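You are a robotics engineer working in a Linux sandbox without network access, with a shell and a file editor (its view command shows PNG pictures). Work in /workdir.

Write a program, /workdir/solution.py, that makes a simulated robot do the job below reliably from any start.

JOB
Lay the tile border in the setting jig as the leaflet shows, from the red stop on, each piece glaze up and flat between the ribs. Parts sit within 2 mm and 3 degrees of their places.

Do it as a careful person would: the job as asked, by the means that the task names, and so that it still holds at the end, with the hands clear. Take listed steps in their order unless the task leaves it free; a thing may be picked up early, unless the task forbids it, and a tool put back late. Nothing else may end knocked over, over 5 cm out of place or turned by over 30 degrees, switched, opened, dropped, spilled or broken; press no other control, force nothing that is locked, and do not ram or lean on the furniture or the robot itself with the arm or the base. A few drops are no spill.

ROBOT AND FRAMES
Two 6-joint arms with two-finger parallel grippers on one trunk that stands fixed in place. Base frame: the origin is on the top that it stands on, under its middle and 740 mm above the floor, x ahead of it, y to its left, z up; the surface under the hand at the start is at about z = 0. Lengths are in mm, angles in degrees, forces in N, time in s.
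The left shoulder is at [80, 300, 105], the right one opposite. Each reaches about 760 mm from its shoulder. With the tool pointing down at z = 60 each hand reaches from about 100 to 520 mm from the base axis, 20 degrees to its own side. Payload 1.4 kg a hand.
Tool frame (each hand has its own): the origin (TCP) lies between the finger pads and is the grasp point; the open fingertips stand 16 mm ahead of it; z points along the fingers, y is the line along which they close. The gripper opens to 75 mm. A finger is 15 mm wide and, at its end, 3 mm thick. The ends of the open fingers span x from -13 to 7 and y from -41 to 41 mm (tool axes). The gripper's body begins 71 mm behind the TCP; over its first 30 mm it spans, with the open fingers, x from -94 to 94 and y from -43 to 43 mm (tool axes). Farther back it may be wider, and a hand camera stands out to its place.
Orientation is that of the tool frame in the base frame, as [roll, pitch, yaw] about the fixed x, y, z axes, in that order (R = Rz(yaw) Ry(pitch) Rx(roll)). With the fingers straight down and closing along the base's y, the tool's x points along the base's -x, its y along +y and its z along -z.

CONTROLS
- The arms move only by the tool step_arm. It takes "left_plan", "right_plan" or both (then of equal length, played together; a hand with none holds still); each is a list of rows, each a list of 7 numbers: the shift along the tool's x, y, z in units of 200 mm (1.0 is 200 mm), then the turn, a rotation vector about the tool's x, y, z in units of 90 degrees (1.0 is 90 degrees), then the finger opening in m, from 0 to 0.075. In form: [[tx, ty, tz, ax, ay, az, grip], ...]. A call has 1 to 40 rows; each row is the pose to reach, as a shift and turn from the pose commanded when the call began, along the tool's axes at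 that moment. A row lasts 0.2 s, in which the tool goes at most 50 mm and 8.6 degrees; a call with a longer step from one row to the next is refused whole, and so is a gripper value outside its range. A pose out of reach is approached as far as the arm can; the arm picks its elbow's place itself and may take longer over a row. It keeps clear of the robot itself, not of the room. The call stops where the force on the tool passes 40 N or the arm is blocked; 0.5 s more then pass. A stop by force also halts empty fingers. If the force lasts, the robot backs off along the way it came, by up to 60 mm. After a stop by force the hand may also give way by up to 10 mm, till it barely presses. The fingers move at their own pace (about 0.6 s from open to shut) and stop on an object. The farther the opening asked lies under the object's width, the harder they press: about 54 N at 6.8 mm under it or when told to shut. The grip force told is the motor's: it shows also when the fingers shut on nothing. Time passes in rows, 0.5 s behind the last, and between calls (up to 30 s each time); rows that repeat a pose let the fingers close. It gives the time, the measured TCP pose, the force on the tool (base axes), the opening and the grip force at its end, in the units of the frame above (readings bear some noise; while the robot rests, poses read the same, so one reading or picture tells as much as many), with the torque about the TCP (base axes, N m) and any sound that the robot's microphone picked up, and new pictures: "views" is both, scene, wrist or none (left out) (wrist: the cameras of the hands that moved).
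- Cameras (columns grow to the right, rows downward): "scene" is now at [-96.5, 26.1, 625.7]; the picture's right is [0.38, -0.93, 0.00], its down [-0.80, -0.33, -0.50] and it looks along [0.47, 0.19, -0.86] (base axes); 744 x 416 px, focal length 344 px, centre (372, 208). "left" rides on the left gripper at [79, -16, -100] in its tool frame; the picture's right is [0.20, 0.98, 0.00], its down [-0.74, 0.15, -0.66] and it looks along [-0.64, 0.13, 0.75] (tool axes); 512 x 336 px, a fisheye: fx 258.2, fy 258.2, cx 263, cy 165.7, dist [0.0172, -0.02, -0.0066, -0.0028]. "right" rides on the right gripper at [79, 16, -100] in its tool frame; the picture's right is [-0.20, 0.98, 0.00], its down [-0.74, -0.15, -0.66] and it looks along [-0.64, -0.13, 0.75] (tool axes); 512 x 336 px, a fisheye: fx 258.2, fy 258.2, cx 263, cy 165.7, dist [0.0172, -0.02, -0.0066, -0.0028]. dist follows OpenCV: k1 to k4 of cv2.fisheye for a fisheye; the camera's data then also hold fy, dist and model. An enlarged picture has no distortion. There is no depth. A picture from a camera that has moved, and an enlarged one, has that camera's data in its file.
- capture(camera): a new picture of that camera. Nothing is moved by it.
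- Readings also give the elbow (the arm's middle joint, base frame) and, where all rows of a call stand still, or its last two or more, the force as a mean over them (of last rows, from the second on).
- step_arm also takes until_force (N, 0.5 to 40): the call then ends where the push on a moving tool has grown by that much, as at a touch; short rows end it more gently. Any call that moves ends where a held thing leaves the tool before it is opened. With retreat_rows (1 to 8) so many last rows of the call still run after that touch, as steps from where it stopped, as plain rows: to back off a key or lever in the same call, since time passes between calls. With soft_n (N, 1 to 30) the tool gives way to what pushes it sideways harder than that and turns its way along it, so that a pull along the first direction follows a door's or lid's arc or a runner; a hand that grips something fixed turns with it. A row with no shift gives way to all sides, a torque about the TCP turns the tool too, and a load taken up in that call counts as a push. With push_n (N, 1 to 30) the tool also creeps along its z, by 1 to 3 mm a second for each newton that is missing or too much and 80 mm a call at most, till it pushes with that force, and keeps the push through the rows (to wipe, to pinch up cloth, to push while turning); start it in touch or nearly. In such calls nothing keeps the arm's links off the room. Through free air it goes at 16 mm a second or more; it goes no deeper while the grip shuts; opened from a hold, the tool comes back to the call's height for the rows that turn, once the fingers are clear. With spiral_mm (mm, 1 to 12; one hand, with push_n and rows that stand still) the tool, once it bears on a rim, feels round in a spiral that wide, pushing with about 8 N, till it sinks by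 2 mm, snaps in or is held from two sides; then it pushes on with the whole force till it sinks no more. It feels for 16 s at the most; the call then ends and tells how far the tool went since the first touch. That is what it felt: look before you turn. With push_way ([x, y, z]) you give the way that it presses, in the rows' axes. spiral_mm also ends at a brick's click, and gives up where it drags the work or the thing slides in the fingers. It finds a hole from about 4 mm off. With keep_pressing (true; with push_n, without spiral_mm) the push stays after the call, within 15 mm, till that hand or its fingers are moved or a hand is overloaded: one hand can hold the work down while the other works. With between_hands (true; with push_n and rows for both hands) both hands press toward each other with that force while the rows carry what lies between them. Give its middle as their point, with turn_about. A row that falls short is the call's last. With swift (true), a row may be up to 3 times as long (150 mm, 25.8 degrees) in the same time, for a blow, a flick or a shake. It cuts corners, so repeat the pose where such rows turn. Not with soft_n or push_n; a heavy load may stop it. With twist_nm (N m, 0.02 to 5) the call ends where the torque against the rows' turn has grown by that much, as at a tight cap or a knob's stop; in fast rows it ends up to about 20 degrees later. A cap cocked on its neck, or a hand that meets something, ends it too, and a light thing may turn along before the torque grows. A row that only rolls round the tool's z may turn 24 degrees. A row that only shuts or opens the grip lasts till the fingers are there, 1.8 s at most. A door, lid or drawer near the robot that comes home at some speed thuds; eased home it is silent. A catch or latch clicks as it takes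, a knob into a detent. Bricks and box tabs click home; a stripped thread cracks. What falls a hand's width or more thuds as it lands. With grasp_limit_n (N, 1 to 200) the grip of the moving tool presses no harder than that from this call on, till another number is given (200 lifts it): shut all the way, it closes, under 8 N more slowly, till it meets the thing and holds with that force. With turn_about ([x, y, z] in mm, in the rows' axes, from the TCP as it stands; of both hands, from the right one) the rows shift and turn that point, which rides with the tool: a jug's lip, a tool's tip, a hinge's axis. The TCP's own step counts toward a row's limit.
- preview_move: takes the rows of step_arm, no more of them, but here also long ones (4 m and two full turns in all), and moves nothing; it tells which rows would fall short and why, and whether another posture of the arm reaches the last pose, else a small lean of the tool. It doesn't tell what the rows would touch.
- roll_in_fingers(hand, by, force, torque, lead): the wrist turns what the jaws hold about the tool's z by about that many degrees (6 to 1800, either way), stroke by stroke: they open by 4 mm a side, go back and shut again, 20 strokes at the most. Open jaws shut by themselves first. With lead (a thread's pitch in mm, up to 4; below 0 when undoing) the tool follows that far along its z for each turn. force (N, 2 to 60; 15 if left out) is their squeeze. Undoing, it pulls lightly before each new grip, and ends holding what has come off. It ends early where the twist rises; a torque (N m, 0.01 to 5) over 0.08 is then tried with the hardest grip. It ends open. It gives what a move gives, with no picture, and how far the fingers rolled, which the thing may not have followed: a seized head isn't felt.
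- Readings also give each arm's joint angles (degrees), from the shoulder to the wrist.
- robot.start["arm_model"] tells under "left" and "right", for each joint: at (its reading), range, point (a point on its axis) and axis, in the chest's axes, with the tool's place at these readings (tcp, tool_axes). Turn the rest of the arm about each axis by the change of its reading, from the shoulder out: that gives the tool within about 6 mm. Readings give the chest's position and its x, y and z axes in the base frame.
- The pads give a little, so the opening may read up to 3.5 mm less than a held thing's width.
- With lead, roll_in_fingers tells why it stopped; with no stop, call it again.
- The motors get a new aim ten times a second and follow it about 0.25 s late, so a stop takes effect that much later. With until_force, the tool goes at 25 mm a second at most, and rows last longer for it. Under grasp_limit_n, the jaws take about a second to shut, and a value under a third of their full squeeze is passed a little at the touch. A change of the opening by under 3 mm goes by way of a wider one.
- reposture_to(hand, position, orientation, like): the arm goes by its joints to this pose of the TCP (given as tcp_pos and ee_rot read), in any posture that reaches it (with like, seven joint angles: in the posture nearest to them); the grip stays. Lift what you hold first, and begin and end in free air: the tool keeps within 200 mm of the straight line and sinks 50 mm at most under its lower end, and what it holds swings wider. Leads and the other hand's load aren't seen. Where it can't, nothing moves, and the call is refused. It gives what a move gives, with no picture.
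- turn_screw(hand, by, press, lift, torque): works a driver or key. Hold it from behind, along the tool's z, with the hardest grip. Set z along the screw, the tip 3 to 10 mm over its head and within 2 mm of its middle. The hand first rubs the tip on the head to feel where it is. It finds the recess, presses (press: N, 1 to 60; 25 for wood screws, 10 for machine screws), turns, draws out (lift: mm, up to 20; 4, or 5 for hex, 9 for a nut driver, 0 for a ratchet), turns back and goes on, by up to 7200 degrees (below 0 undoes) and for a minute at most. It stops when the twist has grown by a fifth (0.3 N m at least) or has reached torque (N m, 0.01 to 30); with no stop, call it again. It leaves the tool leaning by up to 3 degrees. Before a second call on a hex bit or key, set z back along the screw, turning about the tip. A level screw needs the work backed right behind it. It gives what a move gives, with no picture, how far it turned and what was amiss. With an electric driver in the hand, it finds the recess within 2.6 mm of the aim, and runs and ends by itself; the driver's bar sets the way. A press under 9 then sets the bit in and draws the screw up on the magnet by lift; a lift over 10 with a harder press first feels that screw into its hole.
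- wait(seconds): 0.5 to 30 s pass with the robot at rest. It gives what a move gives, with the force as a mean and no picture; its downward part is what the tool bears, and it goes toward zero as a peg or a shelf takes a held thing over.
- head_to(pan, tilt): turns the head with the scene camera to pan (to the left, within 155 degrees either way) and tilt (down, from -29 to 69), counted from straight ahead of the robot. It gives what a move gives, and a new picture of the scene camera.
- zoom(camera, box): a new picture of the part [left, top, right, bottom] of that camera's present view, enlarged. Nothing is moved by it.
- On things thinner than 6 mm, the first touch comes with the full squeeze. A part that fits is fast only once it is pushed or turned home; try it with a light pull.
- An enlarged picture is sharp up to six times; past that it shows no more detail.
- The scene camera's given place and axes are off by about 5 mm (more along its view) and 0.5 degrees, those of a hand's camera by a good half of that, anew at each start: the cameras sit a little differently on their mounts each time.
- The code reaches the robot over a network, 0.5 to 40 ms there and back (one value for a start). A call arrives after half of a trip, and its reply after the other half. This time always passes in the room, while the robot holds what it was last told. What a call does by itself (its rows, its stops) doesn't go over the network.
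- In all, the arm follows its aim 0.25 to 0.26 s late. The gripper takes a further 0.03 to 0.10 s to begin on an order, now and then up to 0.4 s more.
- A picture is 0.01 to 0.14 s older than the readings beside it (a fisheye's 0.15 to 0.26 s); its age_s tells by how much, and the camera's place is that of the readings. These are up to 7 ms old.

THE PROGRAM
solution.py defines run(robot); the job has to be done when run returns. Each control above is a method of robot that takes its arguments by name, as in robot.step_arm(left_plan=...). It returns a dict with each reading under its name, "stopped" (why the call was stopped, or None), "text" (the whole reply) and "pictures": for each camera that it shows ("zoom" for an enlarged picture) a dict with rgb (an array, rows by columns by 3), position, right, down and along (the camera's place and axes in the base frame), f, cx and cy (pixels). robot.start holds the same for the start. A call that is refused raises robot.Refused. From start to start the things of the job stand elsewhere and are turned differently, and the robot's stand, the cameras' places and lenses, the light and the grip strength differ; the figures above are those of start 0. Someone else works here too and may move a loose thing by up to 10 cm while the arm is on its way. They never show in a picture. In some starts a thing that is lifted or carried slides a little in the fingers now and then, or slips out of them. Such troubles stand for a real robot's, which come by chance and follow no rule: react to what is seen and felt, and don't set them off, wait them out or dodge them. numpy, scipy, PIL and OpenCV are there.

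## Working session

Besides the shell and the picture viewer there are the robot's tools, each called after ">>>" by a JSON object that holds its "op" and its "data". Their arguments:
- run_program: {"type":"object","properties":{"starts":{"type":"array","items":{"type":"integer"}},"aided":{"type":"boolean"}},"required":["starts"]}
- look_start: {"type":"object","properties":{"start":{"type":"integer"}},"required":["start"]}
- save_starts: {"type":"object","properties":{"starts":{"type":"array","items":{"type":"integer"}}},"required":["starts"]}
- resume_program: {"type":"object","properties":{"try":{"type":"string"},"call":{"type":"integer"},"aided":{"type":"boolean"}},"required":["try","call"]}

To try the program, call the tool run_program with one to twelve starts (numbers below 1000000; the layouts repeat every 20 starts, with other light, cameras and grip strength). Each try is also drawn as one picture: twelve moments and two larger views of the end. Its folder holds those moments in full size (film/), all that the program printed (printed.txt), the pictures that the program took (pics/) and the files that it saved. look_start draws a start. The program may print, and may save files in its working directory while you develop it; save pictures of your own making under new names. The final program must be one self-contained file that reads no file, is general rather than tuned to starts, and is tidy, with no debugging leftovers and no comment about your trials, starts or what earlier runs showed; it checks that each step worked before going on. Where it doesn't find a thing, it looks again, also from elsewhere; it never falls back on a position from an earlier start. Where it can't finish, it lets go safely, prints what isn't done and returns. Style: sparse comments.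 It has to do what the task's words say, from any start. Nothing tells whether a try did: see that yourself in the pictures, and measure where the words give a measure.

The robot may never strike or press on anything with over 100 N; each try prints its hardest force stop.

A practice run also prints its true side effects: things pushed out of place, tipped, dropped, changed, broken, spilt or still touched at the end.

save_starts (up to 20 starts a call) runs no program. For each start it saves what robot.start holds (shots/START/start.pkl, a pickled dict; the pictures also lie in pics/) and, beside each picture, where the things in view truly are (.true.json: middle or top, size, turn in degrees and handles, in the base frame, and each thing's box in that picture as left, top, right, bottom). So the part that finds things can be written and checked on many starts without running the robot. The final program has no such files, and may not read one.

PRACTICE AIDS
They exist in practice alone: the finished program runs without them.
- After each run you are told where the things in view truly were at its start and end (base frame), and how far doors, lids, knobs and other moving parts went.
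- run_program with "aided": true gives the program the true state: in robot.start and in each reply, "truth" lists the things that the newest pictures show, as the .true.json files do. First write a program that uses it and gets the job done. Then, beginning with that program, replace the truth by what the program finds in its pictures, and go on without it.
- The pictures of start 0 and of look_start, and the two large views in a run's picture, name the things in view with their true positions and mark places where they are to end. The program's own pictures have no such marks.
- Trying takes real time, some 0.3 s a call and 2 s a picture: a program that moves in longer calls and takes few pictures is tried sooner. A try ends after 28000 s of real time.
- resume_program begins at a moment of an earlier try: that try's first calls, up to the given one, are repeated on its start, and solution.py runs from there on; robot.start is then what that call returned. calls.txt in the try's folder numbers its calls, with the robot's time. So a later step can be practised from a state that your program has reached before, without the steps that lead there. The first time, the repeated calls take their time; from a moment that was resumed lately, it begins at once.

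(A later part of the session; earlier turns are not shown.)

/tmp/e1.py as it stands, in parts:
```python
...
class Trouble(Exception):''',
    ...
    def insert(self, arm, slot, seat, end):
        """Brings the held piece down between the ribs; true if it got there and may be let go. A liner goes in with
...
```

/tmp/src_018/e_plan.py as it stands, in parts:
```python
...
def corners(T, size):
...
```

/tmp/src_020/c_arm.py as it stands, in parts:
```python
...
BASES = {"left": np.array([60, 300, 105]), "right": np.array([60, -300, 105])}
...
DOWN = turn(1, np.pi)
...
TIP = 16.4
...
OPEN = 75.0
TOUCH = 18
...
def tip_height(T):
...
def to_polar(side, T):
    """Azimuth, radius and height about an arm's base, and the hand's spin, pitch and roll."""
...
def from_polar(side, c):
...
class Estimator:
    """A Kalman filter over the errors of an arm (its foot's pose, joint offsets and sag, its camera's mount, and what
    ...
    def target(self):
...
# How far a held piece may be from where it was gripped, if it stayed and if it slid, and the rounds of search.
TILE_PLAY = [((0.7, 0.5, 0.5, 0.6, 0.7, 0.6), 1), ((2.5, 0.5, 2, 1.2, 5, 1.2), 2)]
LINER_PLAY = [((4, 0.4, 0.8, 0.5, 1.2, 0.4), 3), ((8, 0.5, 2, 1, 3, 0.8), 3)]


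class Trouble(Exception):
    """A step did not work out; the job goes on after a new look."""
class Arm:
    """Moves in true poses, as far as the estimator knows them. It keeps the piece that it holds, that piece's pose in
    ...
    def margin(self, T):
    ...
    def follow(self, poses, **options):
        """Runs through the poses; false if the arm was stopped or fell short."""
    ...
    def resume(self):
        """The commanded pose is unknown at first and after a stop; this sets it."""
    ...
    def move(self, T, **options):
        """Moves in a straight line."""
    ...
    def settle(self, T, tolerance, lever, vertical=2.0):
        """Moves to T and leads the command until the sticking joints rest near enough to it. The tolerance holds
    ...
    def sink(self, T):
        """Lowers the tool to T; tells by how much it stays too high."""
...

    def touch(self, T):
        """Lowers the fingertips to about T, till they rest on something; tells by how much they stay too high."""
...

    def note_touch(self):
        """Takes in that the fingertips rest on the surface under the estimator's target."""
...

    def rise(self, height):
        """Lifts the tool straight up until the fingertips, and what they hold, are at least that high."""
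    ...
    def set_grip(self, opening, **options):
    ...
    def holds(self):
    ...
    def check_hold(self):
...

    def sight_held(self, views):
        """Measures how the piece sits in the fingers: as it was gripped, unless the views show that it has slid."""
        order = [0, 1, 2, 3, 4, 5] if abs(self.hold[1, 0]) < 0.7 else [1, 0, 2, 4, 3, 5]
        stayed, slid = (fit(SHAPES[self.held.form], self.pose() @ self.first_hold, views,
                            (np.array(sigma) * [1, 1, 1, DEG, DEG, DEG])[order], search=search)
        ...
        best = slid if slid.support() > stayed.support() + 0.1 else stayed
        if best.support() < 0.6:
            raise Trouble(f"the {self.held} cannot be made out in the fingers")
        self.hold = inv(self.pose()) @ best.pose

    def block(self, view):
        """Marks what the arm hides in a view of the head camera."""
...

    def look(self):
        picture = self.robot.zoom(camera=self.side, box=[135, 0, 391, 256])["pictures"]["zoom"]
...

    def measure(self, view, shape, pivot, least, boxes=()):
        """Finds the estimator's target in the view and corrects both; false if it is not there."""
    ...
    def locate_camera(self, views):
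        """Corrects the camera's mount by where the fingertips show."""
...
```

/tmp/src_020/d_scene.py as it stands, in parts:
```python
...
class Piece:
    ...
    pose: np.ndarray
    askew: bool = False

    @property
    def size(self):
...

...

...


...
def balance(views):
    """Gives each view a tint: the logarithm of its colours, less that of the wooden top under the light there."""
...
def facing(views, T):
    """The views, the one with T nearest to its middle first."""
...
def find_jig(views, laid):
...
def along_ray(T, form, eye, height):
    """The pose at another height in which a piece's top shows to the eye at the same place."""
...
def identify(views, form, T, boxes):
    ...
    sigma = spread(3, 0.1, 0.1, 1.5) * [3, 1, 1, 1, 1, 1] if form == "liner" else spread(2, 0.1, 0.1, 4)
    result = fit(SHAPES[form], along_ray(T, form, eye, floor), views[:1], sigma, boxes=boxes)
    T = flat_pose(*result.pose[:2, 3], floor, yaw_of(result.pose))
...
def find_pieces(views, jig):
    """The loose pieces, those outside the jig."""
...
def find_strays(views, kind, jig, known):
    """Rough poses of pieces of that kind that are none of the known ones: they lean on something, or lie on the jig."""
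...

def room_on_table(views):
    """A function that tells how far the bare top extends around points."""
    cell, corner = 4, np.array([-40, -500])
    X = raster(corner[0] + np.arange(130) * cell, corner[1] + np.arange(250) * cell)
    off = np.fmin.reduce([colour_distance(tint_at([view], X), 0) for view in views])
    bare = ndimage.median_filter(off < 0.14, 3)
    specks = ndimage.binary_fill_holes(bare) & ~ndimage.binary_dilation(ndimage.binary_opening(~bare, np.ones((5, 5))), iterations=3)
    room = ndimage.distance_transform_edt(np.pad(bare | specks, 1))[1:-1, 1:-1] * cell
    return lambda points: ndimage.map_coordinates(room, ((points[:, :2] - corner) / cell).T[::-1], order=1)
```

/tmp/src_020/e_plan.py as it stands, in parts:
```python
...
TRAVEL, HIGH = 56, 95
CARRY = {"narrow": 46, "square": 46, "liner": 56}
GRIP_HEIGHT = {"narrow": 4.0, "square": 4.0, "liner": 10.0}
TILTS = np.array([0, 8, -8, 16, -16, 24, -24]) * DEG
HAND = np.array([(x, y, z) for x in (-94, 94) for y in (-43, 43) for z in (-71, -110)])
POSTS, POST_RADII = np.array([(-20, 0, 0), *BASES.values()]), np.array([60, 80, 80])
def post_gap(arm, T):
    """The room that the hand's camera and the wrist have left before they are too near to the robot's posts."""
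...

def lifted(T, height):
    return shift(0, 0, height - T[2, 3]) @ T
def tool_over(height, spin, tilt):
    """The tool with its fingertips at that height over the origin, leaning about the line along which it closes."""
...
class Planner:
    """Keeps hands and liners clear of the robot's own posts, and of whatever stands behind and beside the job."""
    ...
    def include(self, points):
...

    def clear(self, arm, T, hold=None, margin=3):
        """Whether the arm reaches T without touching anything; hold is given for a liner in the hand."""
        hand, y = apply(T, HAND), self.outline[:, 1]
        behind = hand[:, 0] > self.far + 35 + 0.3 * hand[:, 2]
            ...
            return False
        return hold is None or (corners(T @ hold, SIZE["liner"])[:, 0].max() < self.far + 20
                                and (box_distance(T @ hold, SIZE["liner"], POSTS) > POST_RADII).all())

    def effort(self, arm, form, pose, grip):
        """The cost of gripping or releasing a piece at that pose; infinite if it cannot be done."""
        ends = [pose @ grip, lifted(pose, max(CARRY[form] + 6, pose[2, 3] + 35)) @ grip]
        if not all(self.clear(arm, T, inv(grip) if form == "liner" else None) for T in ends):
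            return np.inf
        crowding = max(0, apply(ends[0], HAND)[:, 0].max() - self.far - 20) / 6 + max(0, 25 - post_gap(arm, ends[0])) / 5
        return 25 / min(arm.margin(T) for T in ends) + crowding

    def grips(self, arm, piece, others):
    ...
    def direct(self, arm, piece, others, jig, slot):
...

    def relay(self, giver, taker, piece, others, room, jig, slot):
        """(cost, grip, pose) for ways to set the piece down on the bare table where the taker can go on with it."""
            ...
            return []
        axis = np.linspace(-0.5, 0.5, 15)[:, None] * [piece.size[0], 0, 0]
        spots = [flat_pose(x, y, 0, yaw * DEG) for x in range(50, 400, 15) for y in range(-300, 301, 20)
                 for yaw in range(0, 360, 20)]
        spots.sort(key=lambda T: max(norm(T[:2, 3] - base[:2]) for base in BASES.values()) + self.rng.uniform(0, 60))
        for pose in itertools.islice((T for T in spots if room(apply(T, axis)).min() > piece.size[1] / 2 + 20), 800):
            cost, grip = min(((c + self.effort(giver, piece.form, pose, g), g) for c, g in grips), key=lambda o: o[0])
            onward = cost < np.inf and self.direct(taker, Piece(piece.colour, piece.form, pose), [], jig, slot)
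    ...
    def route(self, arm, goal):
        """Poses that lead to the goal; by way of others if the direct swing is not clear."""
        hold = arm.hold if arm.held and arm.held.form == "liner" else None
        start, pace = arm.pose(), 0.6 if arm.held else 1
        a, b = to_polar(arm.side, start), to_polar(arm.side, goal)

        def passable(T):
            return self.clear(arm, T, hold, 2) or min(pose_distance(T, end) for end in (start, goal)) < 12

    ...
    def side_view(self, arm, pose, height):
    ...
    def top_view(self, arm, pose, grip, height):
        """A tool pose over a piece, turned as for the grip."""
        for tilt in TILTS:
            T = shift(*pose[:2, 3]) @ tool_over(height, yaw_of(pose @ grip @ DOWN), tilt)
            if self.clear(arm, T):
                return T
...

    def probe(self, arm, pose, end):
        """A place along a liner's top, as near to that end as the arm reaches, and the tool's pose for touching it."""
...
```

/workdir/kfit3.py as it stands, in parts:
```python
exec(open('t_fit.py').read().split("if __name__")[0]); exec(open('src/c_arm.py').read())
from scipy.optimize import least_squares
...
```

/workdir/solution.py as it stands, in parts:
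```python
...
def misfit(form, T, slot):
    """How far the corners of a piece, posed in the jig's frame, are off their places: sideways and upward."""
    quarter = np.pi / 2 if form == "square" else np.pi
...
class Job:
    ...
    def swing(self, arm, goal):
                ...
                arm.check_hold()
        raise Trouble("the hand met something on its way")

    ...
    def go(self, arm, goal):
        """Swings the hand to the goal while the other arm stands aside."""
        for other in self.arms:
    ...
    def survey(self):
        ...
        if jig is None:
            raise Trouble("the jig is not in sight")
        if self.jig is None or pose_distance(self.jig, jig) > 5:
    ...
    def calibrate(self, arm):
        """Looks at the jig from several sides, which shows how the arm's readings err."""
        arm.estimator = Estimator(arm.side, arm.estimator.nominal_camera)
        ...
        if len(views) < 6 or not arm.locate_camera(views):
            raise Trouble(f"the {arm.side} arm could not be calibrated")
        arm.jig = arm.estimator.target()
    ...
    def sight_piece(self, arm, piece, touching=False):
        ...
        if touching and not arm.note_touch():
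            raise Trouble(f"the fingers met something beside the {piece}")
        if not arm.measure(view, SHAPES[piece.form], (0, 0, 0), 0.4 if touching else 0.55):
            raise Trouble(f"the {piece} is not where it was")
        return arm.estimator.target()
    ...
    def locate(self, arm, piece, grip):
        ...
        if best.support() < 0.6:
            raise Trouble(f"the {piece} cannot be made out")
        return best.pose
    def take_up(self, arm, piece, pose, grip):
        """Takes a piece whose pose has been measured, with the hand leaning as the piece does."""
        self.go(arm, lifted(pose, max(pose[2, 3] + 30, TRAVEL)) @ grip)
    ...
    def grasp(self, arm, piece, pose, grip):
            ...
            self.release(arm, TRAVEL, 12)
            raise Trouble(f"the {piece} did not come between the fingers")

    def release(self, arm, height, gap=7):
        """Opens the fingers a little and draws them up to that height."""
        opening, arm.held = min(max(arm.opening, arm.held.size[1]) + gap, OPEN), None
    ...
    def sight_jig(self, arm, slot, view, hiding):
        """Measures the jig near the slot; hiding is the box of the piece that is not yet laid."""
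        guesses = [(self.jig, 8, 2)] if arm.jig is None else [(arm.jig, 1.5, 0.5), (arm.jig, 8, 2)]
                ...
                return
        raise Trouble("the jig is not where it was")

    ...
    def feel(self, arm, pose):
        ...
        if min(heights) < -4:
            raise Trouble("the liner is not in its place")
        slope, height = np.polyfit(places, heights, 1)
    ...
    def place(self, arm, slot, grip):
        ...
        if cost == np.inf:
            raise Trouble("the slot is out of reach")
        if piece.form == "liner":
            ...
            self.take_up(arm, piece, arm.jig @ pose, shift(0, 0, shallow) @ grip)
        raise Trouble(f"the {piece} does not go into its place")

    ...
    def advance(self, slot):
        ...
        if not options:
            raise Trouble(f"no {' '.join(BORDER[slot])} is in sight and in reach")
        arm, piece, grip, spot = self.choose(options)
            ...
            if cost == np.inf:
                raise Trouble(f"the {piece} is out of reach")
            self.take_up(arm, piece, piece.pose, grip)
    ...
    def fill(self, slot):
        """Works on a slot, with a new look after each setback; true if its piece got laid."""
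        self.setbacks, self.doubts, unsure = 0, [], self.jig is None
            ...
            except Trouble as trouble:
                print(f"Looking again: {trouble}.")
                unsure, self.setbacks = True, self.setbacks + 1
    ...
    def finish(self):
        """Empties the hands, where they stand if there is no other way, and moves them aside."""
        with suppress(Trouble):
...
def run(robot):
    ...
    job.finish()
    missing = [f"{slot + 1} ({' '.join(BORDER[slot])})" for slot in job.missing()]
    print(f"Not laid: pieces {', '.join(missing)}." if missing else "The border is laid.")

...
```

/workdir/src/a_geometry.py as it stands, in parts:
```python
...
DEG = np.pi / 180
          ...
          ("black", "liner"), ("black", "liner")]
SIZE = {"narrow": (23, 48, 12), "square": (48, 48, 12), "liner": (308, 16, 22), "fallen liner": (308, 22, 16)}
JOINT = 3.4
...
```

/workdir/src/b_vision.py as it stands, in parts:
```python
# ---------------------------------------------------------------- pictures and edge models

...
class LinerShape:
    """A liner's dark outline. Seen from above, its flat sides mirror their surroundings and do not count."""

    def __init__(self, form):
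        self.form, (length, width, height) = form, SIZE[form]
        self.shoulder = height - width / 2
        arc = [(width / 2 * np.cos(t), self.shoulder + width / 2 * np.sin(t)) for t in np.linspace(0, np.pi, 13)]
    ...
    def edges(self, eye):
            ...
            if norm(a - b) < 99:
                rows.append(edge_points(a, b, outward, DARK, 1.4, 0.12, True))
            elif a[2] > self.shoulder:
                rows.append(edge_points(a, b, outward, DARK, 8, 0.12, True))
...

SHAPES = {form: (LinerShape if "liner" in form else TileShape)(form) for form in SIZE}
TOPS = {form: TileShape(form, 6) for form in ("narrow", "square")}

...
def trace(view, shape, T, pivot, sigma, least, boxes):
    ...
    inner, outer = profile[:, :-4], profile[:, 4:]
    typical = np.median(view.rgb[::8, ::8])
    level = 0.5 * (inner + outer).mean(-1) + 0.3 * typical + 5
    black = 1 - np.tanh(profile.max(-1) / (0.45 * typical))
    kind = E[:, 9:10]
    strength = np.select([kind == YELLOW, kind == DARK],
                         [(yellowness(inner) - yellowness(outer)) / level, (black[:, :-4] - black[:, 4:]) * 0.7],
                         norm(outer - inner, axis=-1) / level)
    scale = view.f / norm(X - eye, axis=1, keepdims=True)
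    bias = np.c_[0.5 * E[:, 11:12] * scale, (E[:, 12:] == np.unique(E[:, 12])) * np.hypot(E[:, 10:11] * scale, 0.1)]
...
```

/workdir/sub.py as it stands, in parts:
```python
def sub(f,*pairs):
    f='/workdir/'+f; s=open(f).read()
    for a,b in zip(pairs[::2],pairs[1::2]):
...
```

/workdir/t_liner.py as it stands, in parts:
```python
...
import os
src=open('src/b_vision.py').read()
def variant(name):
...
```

```bash
cd /workdir && cat > /tmp/e8.py <<'P'
import sys; sys.path.insert(0,'/workdir')
from sub import *
sub('src/b_vision.py',
'''    black = 1 - np.tanh(profile.max(-1) / (0.45 * typical))
''','',
'''    typical = np.median(view.rgb[::8, ::8])
    level = 0.5 * (inner + outer).mean(-1) + 0.3 * typical + 5
''','''    level = 0.5 * (inner + outer).mean(-1) + 0.3 * np.median(view.rgb[::8, ::8]) + 5
''',
'''    strength = np.select([kind == YELLOW, kind == DARK],
                         [(yellowness(inner) - yellowness(outer)) / level, (black[:, :-4] - black[:, 4:]) * 0.7],
                         norm(outer - inner, axis=-1) / level)
''','''    strength = np.select([kind == YELLOW, kind == DARK], [yellowness(inner) - yellowness(outer), (outer - inner).mean(-1)],
                         norm(outer - inner, axis=-1)) / level
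''',
'''    """A liner's dark outline. Seen from above, its flat sides mirror their surroundings and do not count."""

    def __init__(self, form):
        self.form, (length, width, height) = form, SIZE[form]
''','''    """A liner's dark outline. Seen from above, its flat sides mirror their surroundings and do not count."""

    def __init__(self, form, ends):
        self.form, self.ends, (length, width, height) = form, ends, SIZE[form]
''',
'''                rows.append(edge_points(a, b, outward, DARK, 1.4, 0.12, True))
''','''                rows += [edge_points(a, b, outward, DARK, 1.4, 0.12, True)] * self.ends
''',
'''SHAPES = {form: (LinerShape if "liner" in form else TileShape)(form) for form in SIZE}
''','''SHAPES = {form: LinerShape(form, False) if "liner" in form else TileShape(form) for form in SIZE}
WHOLE = {**SHAPES, "liner": LinerShape("liner", True)}
''')
sub('src/d_scene.py','result = fit(SHAPES[form], along_ray','result = fit(WHOLE[form], along_ray')
sub('src/c_arm.py',
'''TILE_PLAY = [((0.7, 0.5, 0.5, 0.6, 0.7, 0.6), 1), ((2.5, 0.5, 2, 1.2, 5, 1.2), 2)]
LINER_PLAY = [((4, 0.4, 0.8, 0.5, 1.2, 0.4), 3), ((8, 0.5, 2, 1, 3, 0.8), 3)]
''','''TILE_PLAY = [((0.7, 0.5, 0.5, 0.6, 0.7, 0.6), 1), ((2.5, 0.5, 2, 1.2, 3.5, 1.2), 2)]
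LINER_PLAY = [((0.1, 0.4, 0.3, 0.3, 0.8, 0.3), 1), ((0.1, 0.4, 1, 0.3, 3, 0.4), 2)]
''',
'''        if best.support() < 0.6:
            raise Trouble(f"the {self.held} cannot be made out in the fingers")
        self.hold = inv(self.pose()) @ best.pose
''','''        if best.support() > (0.35 if self.held.form == "liner" else 0.6):
            self.hold = inv(self.pose()) @ best.pose
        elif self.held.form != "liner":
            raise Trouble(f"the {self.held} cannot be made out in the fingers")
''',
'''    def sight_held(self, views):
        """Measures how the piece sits in the fingers: as it was gripped, unless the views show that it has slid."""
''','''    def sight_held(self, view):
        """Measures how the piece sits in the fingers: as it was gripped, unless the view shows that it has slid."""
''','self.pose() @ self.first_hold, views,','self.pose() @ self.first_hold, [view],')
between('src/c_arm.py','    def block(self, view):','    def look(self):','')
between('src/c_arm.py','    def touch(self, T):','    def note_touch','''    def touch(self, T, above=0):
        """Lowers the fingertips, from up to that far above T, till they rest on something; tells by how much they then
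        are higher than at T."""
        self.lead, height = np.zeros(6), np.inf
        for beyond in np.arange(4 - above, 14, 3):
            moved = self.move(shift(0, 0, -beyond) @ T, until_force=TOUCH)
            before, height = height, self.pose()[2, 3] - T[2, 3]
            if not moved or height + beyond > 5 and before - height < 1.5:
                break
        return tip_height(self.pose()) - tip_height(T)

    def slide(self, poses, way):
        """Steps through the poses till the tool no longer follows along that way; false if it meets nothing."""
        reached = -np.inf
        for T in poses:
            if not self.move(T, until_force=TOUCH):
                return True
            before, reached = reached, way @ self.pose()[:3, 3]
            if way @ T[:3, 3] - reached > 6 and reached - before < 2:
                return True
        return False

''')

sub('src/e_plan.py',
'''CARRY = {"narrow": 46, "square": 46, "liner": 56}
GRIP_HEIGHT = {"narrow": 4.0, "square": 4.0, "liner": 10.0}
''','''CARRY = {"narrow": 46, "square": 46, "liner": 56, "fallen liner": 56}
GRIP_HEIGHT = {"narrow": 4.0, "square": 4.0, "liner": 10.5}
ROLL = (-22 * DEG, 55 * DEG)
''',
'''def lifted(T, height):''','''def liner_gap(pose):
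    return (box_distance(pose, SIZE["liner"], POSTS) - POST_RADII).min()


def rolled(grip, angle):
    """The grip on a fallen liner, with the fingertips level with its axis and the tool rolled about that."""
    return shift(0, 0, 8) @ turn(0, angle) @ tool_over(0, yaw_of(grip @ DOWN), 0)


def lifted(T, height):''',
'''    def clear(self, arm, T, hold=None, margin=3):
        """Whether the arm reaches T without touching anything; hold is given for a liner in the hand."""
''','''    def clear(self, arm, T, hold=None, margin=3, gap=-20):
        """Whether the arm reaches T without touching anything; hold is given for a liner in the hand."""
''',
'''        return hold is None or (corners(T @ hold, SIZE["liner"])[:, 0].max() < self.far + 20
                                and (box_distance(T @ hold, SIZE["liner"], POSTS) > POST_RADII).all())
''','''        return hold is None or corners(T @ hold, SIZE["liner"])[:, 0].max() < self.far + 20 and liner_gap(T @ hold) > gap
''',
'''        if not all(self.clear(arm, T, inv(grip) if form == "liner" else None) for T in ends):
            return np.inf
        crowding = max(0, apply(ends[0], HAND)[:, 0].max() - self.far - 20) / 6 + max(0, 25 - post_gap(arm, ends[0])) / 5
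        return 25 / min(arm.margin(T) for T in ends) + crowding
''','''        if not all(self.clear(arm, T, inv(grip) if "liner" in form else None) for T in ends):
            return np.inf
        crowding = [apply(ends[0], HAND)[:, 0].max() - self.far - 20, 25 - post_gap(arm, ends[0]),
                    170 - to_polar(arm.side, ends[0])[1], 20 - liner_gap(pose) if "liner" in form else 0]
        return 25 / min(arm.margin(T) for T in ends) + np.maximum(crowding, 0).sum() / 5
''',
'''        axis = np.linspace(-0.5, 0.5, 15)[:, None] * [piece.size[0], 0, 0]
        spots = [flat_pose(x, y, 0, yaw * DEG) for x in range(50, 400, 15) for y in range(-300, 301, 20)
                 for yaw in range(0, 360, 20)]
        spots.sort(key=lambda T: max(norm(T[:2, 3] - base[:2]) for base in BASES.values()) + self.rng.uniform(0, 60))
        for pose in itertools.islice((T for T in spots if room(apply(T, axis)).min() > piece.size[1] / 2 + 20), 800):
''','''        for pose in self.spots(piece, room):
''',
'''    def relay(self, giver''','''    def spots(self, piece, room):
        """Poses on the bare table, those between the arms first."""
        axis = np.linspace(-0.5, 0.5, 15)[:, None] * [piece.size[0], 0, 0]
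        spots = [flat_pose(x, y, 0, yaw * DEG) for x in range(50, 400, 15) for y in range(-300, 301, 20)
                 for yaw in range(0, 360, 20)]
        spots.sort(key=lambda T: max(norm(T[:2, 3] - base[:2]) for base in BASES.values()) + self.rng.uniform(0, 60))
        return itertools.islice((T for T in spots if room(apply(T, axis)).min() > piece.size[1] / 2 + 18), 800)

    def rolling_spot(self, arm, grip, way, room, boxes):
        """Where the held liner can be set down and rolled that way, with the leaning hand clear of the boxes."""
        options, body = [], np.vstack([HAND * [share, 1, 1] for share in np.linspace(-1, 1, 7)])
        for pose in self.spots(arm.held, room):
            cost = self.effort(arm, arm.held.form, pose, grip)
            poses = [pose @ rolled(grip, way * angle) for angle in np.linspace(*ROLL, 5)]
            if cost < np.inf and all(self.clear(arm, T, margin=5) for T in poses):
                low = [X for X in apply(poses[-1], body) if X[2] < 55]
                if all(box_distance(*box, low).min() > 15 for box in boxes):
                    options.append((cost + 25 / min(map(arm.margin, poses)), pose))
            if len(options) == 40:
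                break
        if not options:
            raise Trouble("there is no room to stand the liner up")
        return min(options, key=lambda option: option[0])[1]

    def relay(self, giver''',
'''        hold = arm.hold if arm.held and arm.held.form == "liner" else None
        start, pace = arm.pose(), 0.6 if arm.held else 1
''','''        hold = arm.hold if arm.held and "liner" in arm.held.form else None
        start, pace = arm.pose(), 0.6 if arm.held else 1
        gap = 0 if hold is None else min(0, liner_gap(start @ hold) - 3, liner_gap(goal @ hold) - 3)
''','return self.clear(arm, T, hold, 2) or','return self.clear(arm, T, hold, 2, gap) or',
'''        """A tool pose over a piece, turned as for the grip."""
        for tilt in TILTS:
            T = shift(*pose[:2, 3]) @ tool_over(height, yaw_of(pose @ grip @ DOWN), tilt)
''','''        """A tool pose over a piece, turned as for the grip, with the camera in line with the piece."""
        for tilt in TILTS:
            T = shift(*pose[:2, 3]) @ tool_over(height, yaw_of(pose @ grip @ DOWN), tilt)
            T = T @ shift(0, -arm.estimator.nominal_camera[1, 3])
''')
sub('src/d_scene.py','''def room_on_table(views):
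    """A function that tells how far the bare top extends around points."""
''','''def room_on_table(views, lifted):
    """A function that tells how far the bare top extends around points, once those pieces are lifted off it."""
''','''    bare = ndimage.median_filter(off < 0.14, 3)
''','''    bare = ndimage.median_filter(off < 0.14, 3)
    for piece in lifted:
        bare |= hidden_by(piece.pose, piece.size, views[0].pose[:3, 3], X.reshape(-1, 3), 8).reshape(bare.shape)
''')
P
python /tmp/e8.py && cat > src/f_job.py <<'P'
# ---------------------------------------------------------------- the job

PARK = np.array([130 * DEG, 350, 130, 0, 0, 0])
FINGER_FLOOR = {"narrow": 5.5, "square": 5.5, "liner": 12.7}
TIP_GIVE = 1.1


def misfit(form, T, slot):
    """How far the corners of a piece, posed in the jig's frame, are off their places: sideways and upward."""
    quarter = np.pi / 2 if form == "square" else np.pi
    home = shift(*SLOTS[slot]) @ turn(2, np.round(yaw_of(T) / quarter) * quarter)
    d = corners(T, SIZE[form]) - corners(home, SIZE[form])
    return abs(d[:, :2]).max(), d[:, 2].max()


def levelled(T, height):
    return flat_pose(*T[:2, 3], height, yaw_of(T))


def sloped(pose, places, heights):
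    """The pose of a liner whose top was felt at these places along it, higher by these heights than in the given pose."""
    slope, height = np.polyfit(places, heights, 1) if len(places) > 1 else (0, heights[0])
    return pose @ shift(0, 0, height + TIP_GIVE) @ turn(1, -np.arctan(slope))


class Job:
    def __init__(self, robot):
        self.robot, self.arms, self.planner = robot, [Arm(robot, side) for side in BASES], Planner()
        self.laid, self.pieces, self.calibrated, self.doubts = {}, [], set(), []
        self.jig = self.origin = self.views = None
        self.rng, self.setbacks, self.fresh, self.detour = np.random.default_rng(0), 0, False, False

    # ------------------------------------------------------------ getting about and looking round

    def swing(self, arm, goal):
        for _ in range(2):
            arm.resume()
            if arm.follow(self.planner.route(arm, goal)):
                return
            if arm.held:
                arm.check_hold()
        raise Trouble("the hand met something on its way")

    def park(self, arm):
        goal = PARK * [np.sign(BASES[arm.side][1]), 1, 1, 1, 1, 1]
        if abs(to_polar(arm.side, arm.pose())[0] - goal[0]) > 10 * DEG:
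            arm.rise(HIGH if arm.margin(lifted(arm.pose(), HIGH + TIP)) > 2 else TRAVEL)
            self.swing(arm, from_polar(arm.side, goal))

    def go(self, arm, goal):
        """Swings the hand to the goal while the other arm stands aside."""
        for other in self.arms:
            if other is not arm:
                self.park(other)
        self.swing(arm, goal)

    def close_up(self, scene, point):
        """An enlarged part of the head camera's view, around that point."""
        size = np.array(scene.rgb.shape[1::-1])
        half = size / 2 * scene.f / 700
        middle = np.clip(scene.project(point), half, size - half)
        box = np.clip(np.r_[middle - half, middle + half], 0, np.tile(size, 2))
        return View(self.robot.zoom(camera="scene", box=box.tolist())["pictures"]["zoom"])

    def everything(self):
        return self.pieces + [Piece(*BORDER[slot], self.jig @ T) for slot, T in self.laid.items()]

    def missing(self):
        return [slot for slot in range(len(BORDER)) if slot not in self.laid]

    def failures_at(self, piece):
        return sum(norm(place - piece.pose[:2, 3]) < 20 for place in self.doubts)

    def room(self, piece):
        return room_on_table(self.views, [piece] if piece.pose[2, 3] < 2 and self.fresh else [])

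    def survey(self):
        for arm in self.arms:
            self.park(arm)
        self.views, aside = [], self.rng.uniform(-3, 3, 2) * min(self.setbacks, 2)
        for pan, points in ((24, [(290, 510), (290, 170)]), (-24, [(290, -510), (290, -170), (110, 0)])):
            scene = View(self.robot.head_to(pan=float(pan + aside[0]), tilt=float(55 + aside[1]))["pictures"]["scene"])
            self.views += [self.close_up(scene, (*point, 10)) for point in points]
        balance(self.views)
        jig = find_jig(self.views, self.laid)
        if jig is None:
            raise Trouble("the jig is not in sight")
        if self.jig is None or pose_distance(self.jig, jig) > 5:
            for arm in self.arms:
                arm.jig = None
        self.jig, self.pieces, self.fresh = jig, find_pieces(self.views, jig), True
        for piece in self.pieces:
            piece.askew = self.failures_at(piece) in (1, 2)
        kind = BORDER[self.missing()[0]]
        if sum(p.kind == kind for p in self.everything()) < BORDER.count(kind):
            self.pieces += [p for p in find_strays(self.views, kind, jig, self.everything()) if self.failures_at(p) < 3][:1]
        self.planner.include(np.vstack([corners(p.pose, p.size) for p in self.pieces if p.kind in BORDER and not p.askew]
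                                       + [corners(jig, JIG_SIZE)]))

    def calibrate(self, arm):
        """Looks at the jig from several sides, which shows how the arm's readings err."""
        arm.estimator = Estimator(arm.side, arm.estimator.nominal_camera)
        arm.estimator.aim(self.jig, 7, 0.3, 1.5)
        arm.grip, views, misses = OPEN, [], 0
        for T in self.planner.viewpoints(arm, self.jig, 9):
            self.go(arm, T)
            view = arm.look()
            sight = apply(inv(self.jig), view.pose[:3, 3] - view.pose[:3, 2] * view.pose[2, 3] / view.pose[2, 2])
            if arm.measure(view, JigShape(self.laid), (np.clip(sight[0], -110, 110), 0, 0), 0.65 if views else 0.7):
                views.append(view)
            else:
                misses += 1
            if len(views) == 6 or misses == 4:
                break
        if len(views) < 6 or not arm.locate_camera(views):
            raise Trouble(f"the {arm.side} arm could not be calibrated")
        arm.jig = arm.estimator.target()
        self.calibrated.add(arm)

    # ------------------------------------------------------------ picking up and setting down

    def sight_tile(self, arm, piece, touching=False):
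        view = arm.look()
        if touching and not arm.note_touch():
            raise Trouble(f"the fingers met something beside the {piece}")
        if not arm.measure(view, SHAPES[piece.form], (0, 0, 0), 0.4 if touching else 0.55):
            raise Trouble(f"the {piece} is not where it was")
        return arm.estimator.target()

    def pick_tile(self, arm, piece, grip):
        """The fingertips first feel for the surface beside the tile, since one picture gives no depth."""
        self.go(arm, lifted(piece.pose, TRAVEL - GRIP_HEIGHT[piece.form]) @ grip)
        arm.estimator.aim(piece.pose, 7, 2, 3)
        floor = shift(0, 0, -GRIP_HEIGHT[piece.form]) @ self.sight_tile(arm, piece) @ grip
        arm.grip = piece.size[1] + 8
        if not arm.settle(shift(0, 0, piece.size[2] + 6) @ floor, 1.2, 20) or arm.touch(floor) > 7:
            raise Trouble(f"the fingers met something beside the {piece}")
        self.grasp(arm, piece, self.sight_tile(arm, piece, touching=True), grip)

    def locate_tile(self, arm, piece, grip):
        """The pose of a tile that lies askew, from two sides; the head camera has told the ray that it lies on."""
        self.go(arm, self.planner.top_view(arm, piece.pose, grip, HIGH))
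        views = [arm.look()]
        self.go(arm, self.planner.side_view(arm, piece.pose, HIGH))
        views.append(arm.look())
        offset = shift() if arm.jig is None else shift(*(arm.jig - self.jig)[:3, 3])
        eye = facing(self.views, piece.pose)[0].pose[:3, 3]
        best = max((fit(SHAPES[piece.form], offset @ along_ray(piece.pose, piece.form, eye, height), views,
                        spread(4, 4, 10, 6), search=3) for height in range(2, 44, 6)), key=Fit.support)
        if best.support() < 0.6:
            raise Trouble(f"the {piece} cannot be made out")
        return best.pose

    def locate_liner(self, arm, piece, grip):
        """The camera looks straight down on the liner, so that its height does not matter, and the fingertips feel that."""
        pose, height = levelled(piece.pose, piece.pose[2, 3]), HIGH if piece.askew else TRAVEL
        sigma = np.array([0.1, 12, 12, 0.01, 0.05, 0.04] if piece.askew else [0.1, 8, 4, 0.01, 0.01, 0.03])
        for _ in range(3):
            self.go(arm, self.planner.top_view(arm, pose, grip, height))
            view = arm.look()
            best = max((fit(SHAPES[form], pose, [view], sigma, search=3) for form in ("liner", "fallen liner")), key=Fit.support)
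            if best.support() < 0.55:
                raise Trouble(f"the {piece} is not where it was")
            pose = levelled(best.pose, pose[2, 3])
            if abs(apply(inv(pose), view.pose[:3, 3])[1]) < 12:
                break
        above = 50 - pose[2, 3] if piece.askew else 8
        top = shift(0, 0, piece.size[2] - GRIP_HEIGHT["liner"]) @ grip
        places = [x for x in (-50, 50) if piece.askew and self.planner.clear(arm, pose @ shift(x, 0, above) @ top)] + [0]
        arm.grip, heights = 1, []
        for x in places:
            self.go(arm, pose @ shift(x, 0, above + 4) @ top)
            arm.settle(pose @ shift(x, 0, above + 4) @ top, 1.5, 0, 4)
            heights.append(arm.touch(lifted(pose, -6) @ shift(x) @ top, pose[2, 3] + 6 + above) - pose[2, 3] - 6)
            arm.rise(pose[2, 3] + piece.size[2] + (above + 4 if x else heights[-1] + 8))
        if min(heights) + pose[2, 3] < -12:
            raise Trouble(f"the {piece} is not where it was")
        return sloped(pose, places, heights)

    def pick_liner(self, arm, piece, grip):
        pose = self.locate_liner(arm, piece, grip)
        arm.set_grip(32)
        self.grasp(arm, piece, pose, grip)

    def stand_up(self, arm, piece, grip):
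        """Rolls a fallen liner onto its foot and picks it up again. It shows only then which side was the round one."""
        boxes = [(p.pose, p.size) for p in self.pieces if p is not piece and p.form == "liner"] + [(self.jig, JIG_SIZE)]
        room = self.room(piece)
        for way in (1, -1, -1, 1, 1, -1):
            if piece.form == "liner":
                return
            self.put_down(arm, self.planner.rolling_spot(arm, inv(arm.hold), way, room, boxes), 30)
            poses = [piece.pose @ rolled(grip, way * angle) for angle in np.linspace(*ROLL, 12)]
            arm.grip = 34
            arm.settle(shift(0, 0, 14) @ poses[0], 1.5, 20)
            arm.touch(poses[0], 4)
            low = shift(0, 0, arm.pose()[2, 3] - poses[0][2, 3])
            arm.set_grip(0)
            arm.follow([shift(0, 0, min(3 * k, 14)) @ low @ T for k, T in enumerate(poses)])
            arm.touch(shift(0, 0, 3) @ low @ poses[-1], 10)
            T, arm.grip = shift(0, 0, 2) @ arm.pose(), 36
            away = shift(*piece.pose[:3, 1] * -way * 25)
            arm.move(T)
            arm.move(away @ T)
            arm.move(shift(0, 0, 45) @ away @ T)
            piece.form, arm.grip = "liner", OPEN
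            self.pick_liner(arm, piece, grip)
        if piece.form != "liner":
            raise Trouble("the liner does not stand up")

    def take_up(self, arm, piece, pose, grip):
        """Takes a piece whose pose has been measured, with the hand leaning as the piece does."""
        self.go(arm, lifted(pose, max(pose[2, 3] + 30, TRAVEL)) @ grip)
        arm.grip = piece.size[1] + 10
        arm.settle(pose @ shift(0, 0, piece.size[2] + 3 - GRIP_HEIGHT[piece.form]) @ grip, 1.2, 20)
        self.grasp(arm, piece, pose, grip)

    def grasp(self, arm, piece, pose, grip):
        if not arm.settle(shift(0, 0, 0.3) @ pose @ grip, 0.8, 40, 0.8):
            raise Trouble(f"the fingers met something beside the {piece}")
        slip = to_vector(inv(arm.pose()) @ pose @ grip) * [1, 0, 1, 0, 1, 0]
        arm.held, arm.hold = piece, from_vector(slip) @ inv(grip)
        arm.set_grip(0, grasp_limit_n=45)
        if piece.form == "liner" and arm.opening > 19:
            piece.form, arm.hold = "fallen liner", arm.hold @ shift(0, 0, 6)
        arm.first_hold = arm.hold
        if not arm.holds():
            self.release(arm, TRAVEL, 12)
            raise Trouble(f"the {piece} did not come between the fingers")
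        if box_distance(self.jig, JIG_SIZE, pose[:3, 3]) > 0 or self.origin is None:
            self.origin = arm.pose() @ arm.hold

    def release(self, arm, height, gap=7):
        """Opens the fingers a little and draws them up to that height."""
        opening, arm.held = min(max(arm.opening, arm.held.size[1]) + gap, OPEN), None
        arm.set_grip(opening)
        arm.rise(height)
        arm.grip = OPEN

    def lift(self, arm):
        arm.rise(max(CARRY[arm.held.form], min((arm.pose() @ arm.hold)[2, 3] + 25, 65)))
        arm.check_hold()

    def put_down(self, arm, pose, height=TRAVEL):
        piece = arm.held
        self.lift(arm)
        self.go(arm, lifted(pose, CARRY[piece.form]) @ inv(arm.hold))
        arm.check_hold()
        if piece.form in TOPS:
            with suppress(Trouble):
                arm.sight_held(arm.look())
        goal = pose @ inv(arm.hold)
        if arm.settle(shift(0, 0, 12) @ goal, 1.5, piece.size[0] / 2):
            arm.sink(shift(0, 0, -1) @ goal)
        arm.check_hold()
        piece.pose, piece.askew = levelled(arm.pose() @ arm.hold, pose[2, 3]), False
        self.release(arm, height)

    # ------------------------------------------------------------ laying

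    def sight_jig(self, arm, slot, view, hiding):
        """Measures the jig near the slot; hiding is the box of the piece that is not yet laid."""
        guesses = [(self.jig, 8, 2)] if arm.jig is None else [(arm.jig, 1.5, 0.5), (arm.jig, 8, 2)]
        for jig, xy, yaw in guesses:
            arm.estimator.aim(jig, xy, 0.5, yaw)
            if arm.measure(view, JigShape(self.laid), SLOTS[slot], 0.6, [hiding]):
                arm.jig = arm.estimator.target()
                return
        raise Trouble("the jig is not where it was")

    def inspect(self, arm, slot):
        """Measures the jig and the held piece together."""
        arm.check_hold()
        view = arm.look()
        self.sight_jig(arm, slot, view, (arm.pose() @ arm.hold @ shift(0, 0, -1), np.add(arm.held.size, 2)))
        arm.sight_held(view)

    def aim(self, arm, slot, goal):
        """Brings the held piece to just above the ribs; goal gives the tool's pose for a height of the piece."""
        lever = arm.held.size[0] / 2 + 10
        if not arm.settle(goal(15), 1.0, lever):
            return False
        self.inspect(arm, slot)
        return arm.settle(goal(15), 1.0, lever) and arm.settle(goal(8.5), 0.4, lever, 1.0)

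    def insert_tile(self, arm, slot, seat):
        """Brings the held tile down between the ribs; true if it got there and may be let go."""
        def goal(height):
            return arm.jig @ seat @ shift(0, 0, height) @ inv(arm.hold)

        return (self.aim(arm, slot, goal)
                and arm.sink(goal(max(1.0, FINGER_FLOOR[arm.held.form] - tip_height(inv(arm.hold))))) < 1.2)

    def insert_liner(self, arm, slot, seat, end):
        """Sets one end of the held liner down, weaves it along its channel up to the frame, and lowers the rest."""
        def goal(height, short=26, aside=0, lean=3 * DEG):
            return (arm.jig @ seat @ shift(half - end * short, aside, height) @ turn(1, end * lean) @ shift(-half)
                    @ inv(arm.hold))

        half = end * arm.held.size[0] / 2
        if not self.aim(arm, slot, goal):
            return False
        steps = [goal(-2, 26 - 5 * k, (0, 2, -2, 1.5, -1.5, 0)[min(k, 5)]) for k in range(16)]
        if not arm.slide(steps, end * (arm.jig @ seat)[:3, 0]):
            return False
        along = shift(-(inv(arm.jig @ seat) @ arm.pose() @ arm.hold)[0, 3] + end)
        arm.hold, arm.first_hold = arm.hold @ along, arm.first_hold @ along
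        middle = max(1.0, FINGER_FLOOR["liner"] - tip_height(inv(arm.hold)))
        return arm.sink(goal(-1, -2, 0, (middle + 1) / abs(half))) < 3.5

    def examine(self, arm, slot, form, seat):
        """The pose in the jig's frame of a tile that was let go there, measured from two sides."""
        views, boxes = [], [(T, SIZE[BORDER[k][1]]) for k, T in self.laid.items()]
        arm.set_grip(OPEN)
        for _ in range(2):
            if views:
                arm.rise(TRAVEL)
                self.go(arm, self.planner.side_view(arm, arm.jig @ seat, TRAVEL + 4))
            views.append(arm.look())
            self.sight_jig(arm, slot, views[-1], (arm.jig @ seat, np.add(SIZE[form], 4)))
            views[-1].pose = inv(arm.jig) @ views[-1].pose
        seated = fit(TOPS[form], seat, views, spread(0.6, 0.4, 0.6, 0.8), boxes=boxes, search=1)
        free = fit(TOPS[form], seat, views, spread(1.5, 1.5, 5, 2), boxes=boxes)
        best = seated if seated.support() > free.support() + 0.04 else free
        if best.support() < 0.6:
            raise Trouble(f"the {form} tile is not in its place")
        return best.pose

    def feel(self, arm, seat):
        """The pose in the jig's frame of a liner that was let go there. Its gloss hides its height from the cameras,
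        so the fingertips touch it near both ends."""
        arm.rise(TRAVEL + 2)
        arm.grip, places, heights = 1, [], []
        for end in (-1, 1):
            x, T = self.planner.probe(arm, arm.jig @ seat, end)
            self.go(arm, shift(0, 0, 14) @ T)
            arm.settle(shift(0, 0, 10) @ T, 1.5, 0, 4)
            places.append(x)
            heights.append(arm.touch(T))
            arm.rise(TRAVEL + 2)
        arm.grip = OPEN
        if min(heights) < -4:
            raise Trouble("the liner is not in its place")
        return sloped(seat, places, heights)

    def place(self, arm, slot, grip):
        piece, liner = arm.held, arm.held.form == "liner"
        self.lift(arm)
        cost, seat = self.planner.seat(arm, piece.form, inv(arm.hold), arm.pose(), self.jig, slot)
        if cost == np.inf:
            raise Trouble("the slot is out of reach")
        self.go(arm, lifted((self.jig if arm.jig is None else arm.jig) @ seat, CARRY[piece.form]) @ inv(arm.hold))
        self.inspect(arm, slot)
        first = self.planner.leading_end(arm, arm.jig @ seat)
        for end in (first, -first) * 2:
            if not (self.insert_liner(arm, slot, seat, end) if liner else self.insert_tile(arm, slot, seat)):
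                arm.rise(JIG_FLOOR + 12)
                continue
            self.release(arm, JIG_FLOOR + piece.size[2] + 8)
            pose = self.feel(arm, seat) if liner else self.examine(arm, slot, piece.form, seat)
            aside, up = misfit(piece.form, pose, slot)
            if aside < 1.8 and up < 2.2 and pose[2, 3] < 1.4:
                self.laid[slot] = levelled(pose, 0)
                return self.pieces.remove(piece)
            shallow = max(0, FINGER_FLOOR[piece.form] - GRIP_HEIGHT[piece.form] - pose[2, 3])
            self.take_up(arm, piece, arm.jig @ pose, shift(0, 0, shallow) @ grip)
            if piece.form == "fallen liner":
                break
        raise Trouble(f"the {piece} does not go into its place")

    # ------------------------------------------------------------ the course of the job

    def options(self, slot):
        """(cost, arm, piece, grip, spot) for ways to lay the slot's piece (no spot) or to set it down flat and within
        reach of an arm that can; None if that needs a new look at the table."""
        planner, others = self.planner, self.everything()
        wanted = [p for p in self.pieces if p.kind == BORDER[slot]]
        wanted = [p for p in wanted if p.askew] or wanted
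        options = [(cost + 50 * (p.askew or self.detour), arm, p, grip, None) for arm in self.arms for p in wanted
                   for cost, grip in planner.direct(arm, p, others, self.jig, slot)]
        if any(cost < 14 or p.relayed for cost, _, p, _, _ in options):
            return options
        if not self.fresh:
            return None
        return options + [(cost + 6, giver, p, grip, spot) for p in wanted for room in [self.room(p)]
                          for giver, taker in itertools.product(self.arms, repeat=2)
                          for cost, grip, spot in planner.relay(giver, taker, p, others, room, self.jig, slot)]

    def pick(self, arm, piece, grip, spot):
        """Takes the piece; tells the grip, which may have to change for a tile that lies askew."""
        self.doubts.append(piece.pose[:2, 3])
        arm.grip = OPEN
        if piece.form == "liner":
            self.pick_liner(arm, piece, grip)
            self.stand_up(arm, piece, grip)
        elif piece.askew:
            piece.pose = self.locate_tile(arm, piece, grip)
            grips = [(cost + (0 if spot is None else self.planner.effort(arm, piece.form, spot, g)), g)
                     for cost, g in self.planner.grips(arm, piece, self.everything())]
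            cost, grip = min(grips, key=lambda option: option[0], default=(np.inf, None))
            if cost == np.inf:
                raise Trouble(f"the {piece} is out of reach")
            self.take_up(arm, piece, piece.pose, grip)
        else:
            self.pick_tile(arm, piece, grip)
        self.doubts.pop()
        return grip

    def advance(self, slot):
        """Takes the cheapest step toward filling the slot; after setbacks, chance has a say."""
        options = self.options(slot)
        if options is None:
            return self.survey()
        if not options:
            raise Trouble(f"no {' '.join(BORDER[slot])} is in sight and in reach")
        _, arm, piece, grip, spot = min(options, key=lambda option: option[0] + self.rng.uniform(0, 2 * self.setbacks))
        grip = self.pick(arm, piece, grip, spot)
        self.fresh = False
        if spot is None:
            return self.place(arm, slot, grip)
        self.origin, self.detour = spot, False
        self.put_down(arm, spot)
        piece.relayed = True

    def let_go(self):
        for arm in self.arms:
            if arm.holds():
                self.put_down(arm, self.origin)
            arm.held = None

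    def fill(self, slot):
        """Works on a slot, with a new look after each setback; true if its piece got laid."""
        self.setbacks, self.doubts, self.detour, unsure = 0, [], False, self.jig is None
        while slot not in self.laid and self.setbacks < 8:
            try:
                if unsure:
                    self.let_go()
                    self.survey()
                    unsure = False
                for arm in self.arms:
                    if arm not in self.calibrated:
                        self.calibrate(arm)
                self.advance(slot)
            except Trouble as trouble:
                print(f"Looking again: {trouble}.")
                unsure, self.setbacks = True, self.setbacks + 1
                self.detour = self.setbacks % 2 == 0
        return slot in self.laid

    def finish(self):
        """Empties the hands, where they stand if there is no other way, and moves them aside."""
        with suppress(Trouble):
            self.let_go()
        for arm in self.arms:
            if arm.holds():
                arm.sink(shift(0, 0, -(arm.pose() @ arm.hold)[2, 3]) @ arm.pose())
                self.release(arm, HIGH)
            arm.held = None
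            with suppress(Trouble):
                self.park(arm)


def run(robot):
    job = Job(robot)
    for slot in range(len(BORDER)):
        if not job.fill(slot):
            break
    job.finish()
    missing = [f"{slot + 1} ({' '.join(BORDER[slot])})" for slot in job.missing()]
    print(f"Not laid: pieces {', '.join(missing)}." if missing else "The border is laid.")
P
python - <<'P'
import sys; sys.path.insert(0,'/workdir')
from sub import *
sub('src/d_scene.py','    askew: bool = False\n','    askew: bool = False\n    relayed: bool = False\n')
sub('src/e_plan.py','''    def probe(self''','''    def leading_end(self, arm, pose):
        """The end of a liner to set down first: that for which the arm has more play while the other one overhangs."""
        return max((1, -1), key=lambda end: arm.margin(pose @ shift(-26 * end) @ turn(1, 3 * DEG * end) @ inv(arm.hold)))

    def probe(self''')
P
```

```text
(no output)
```

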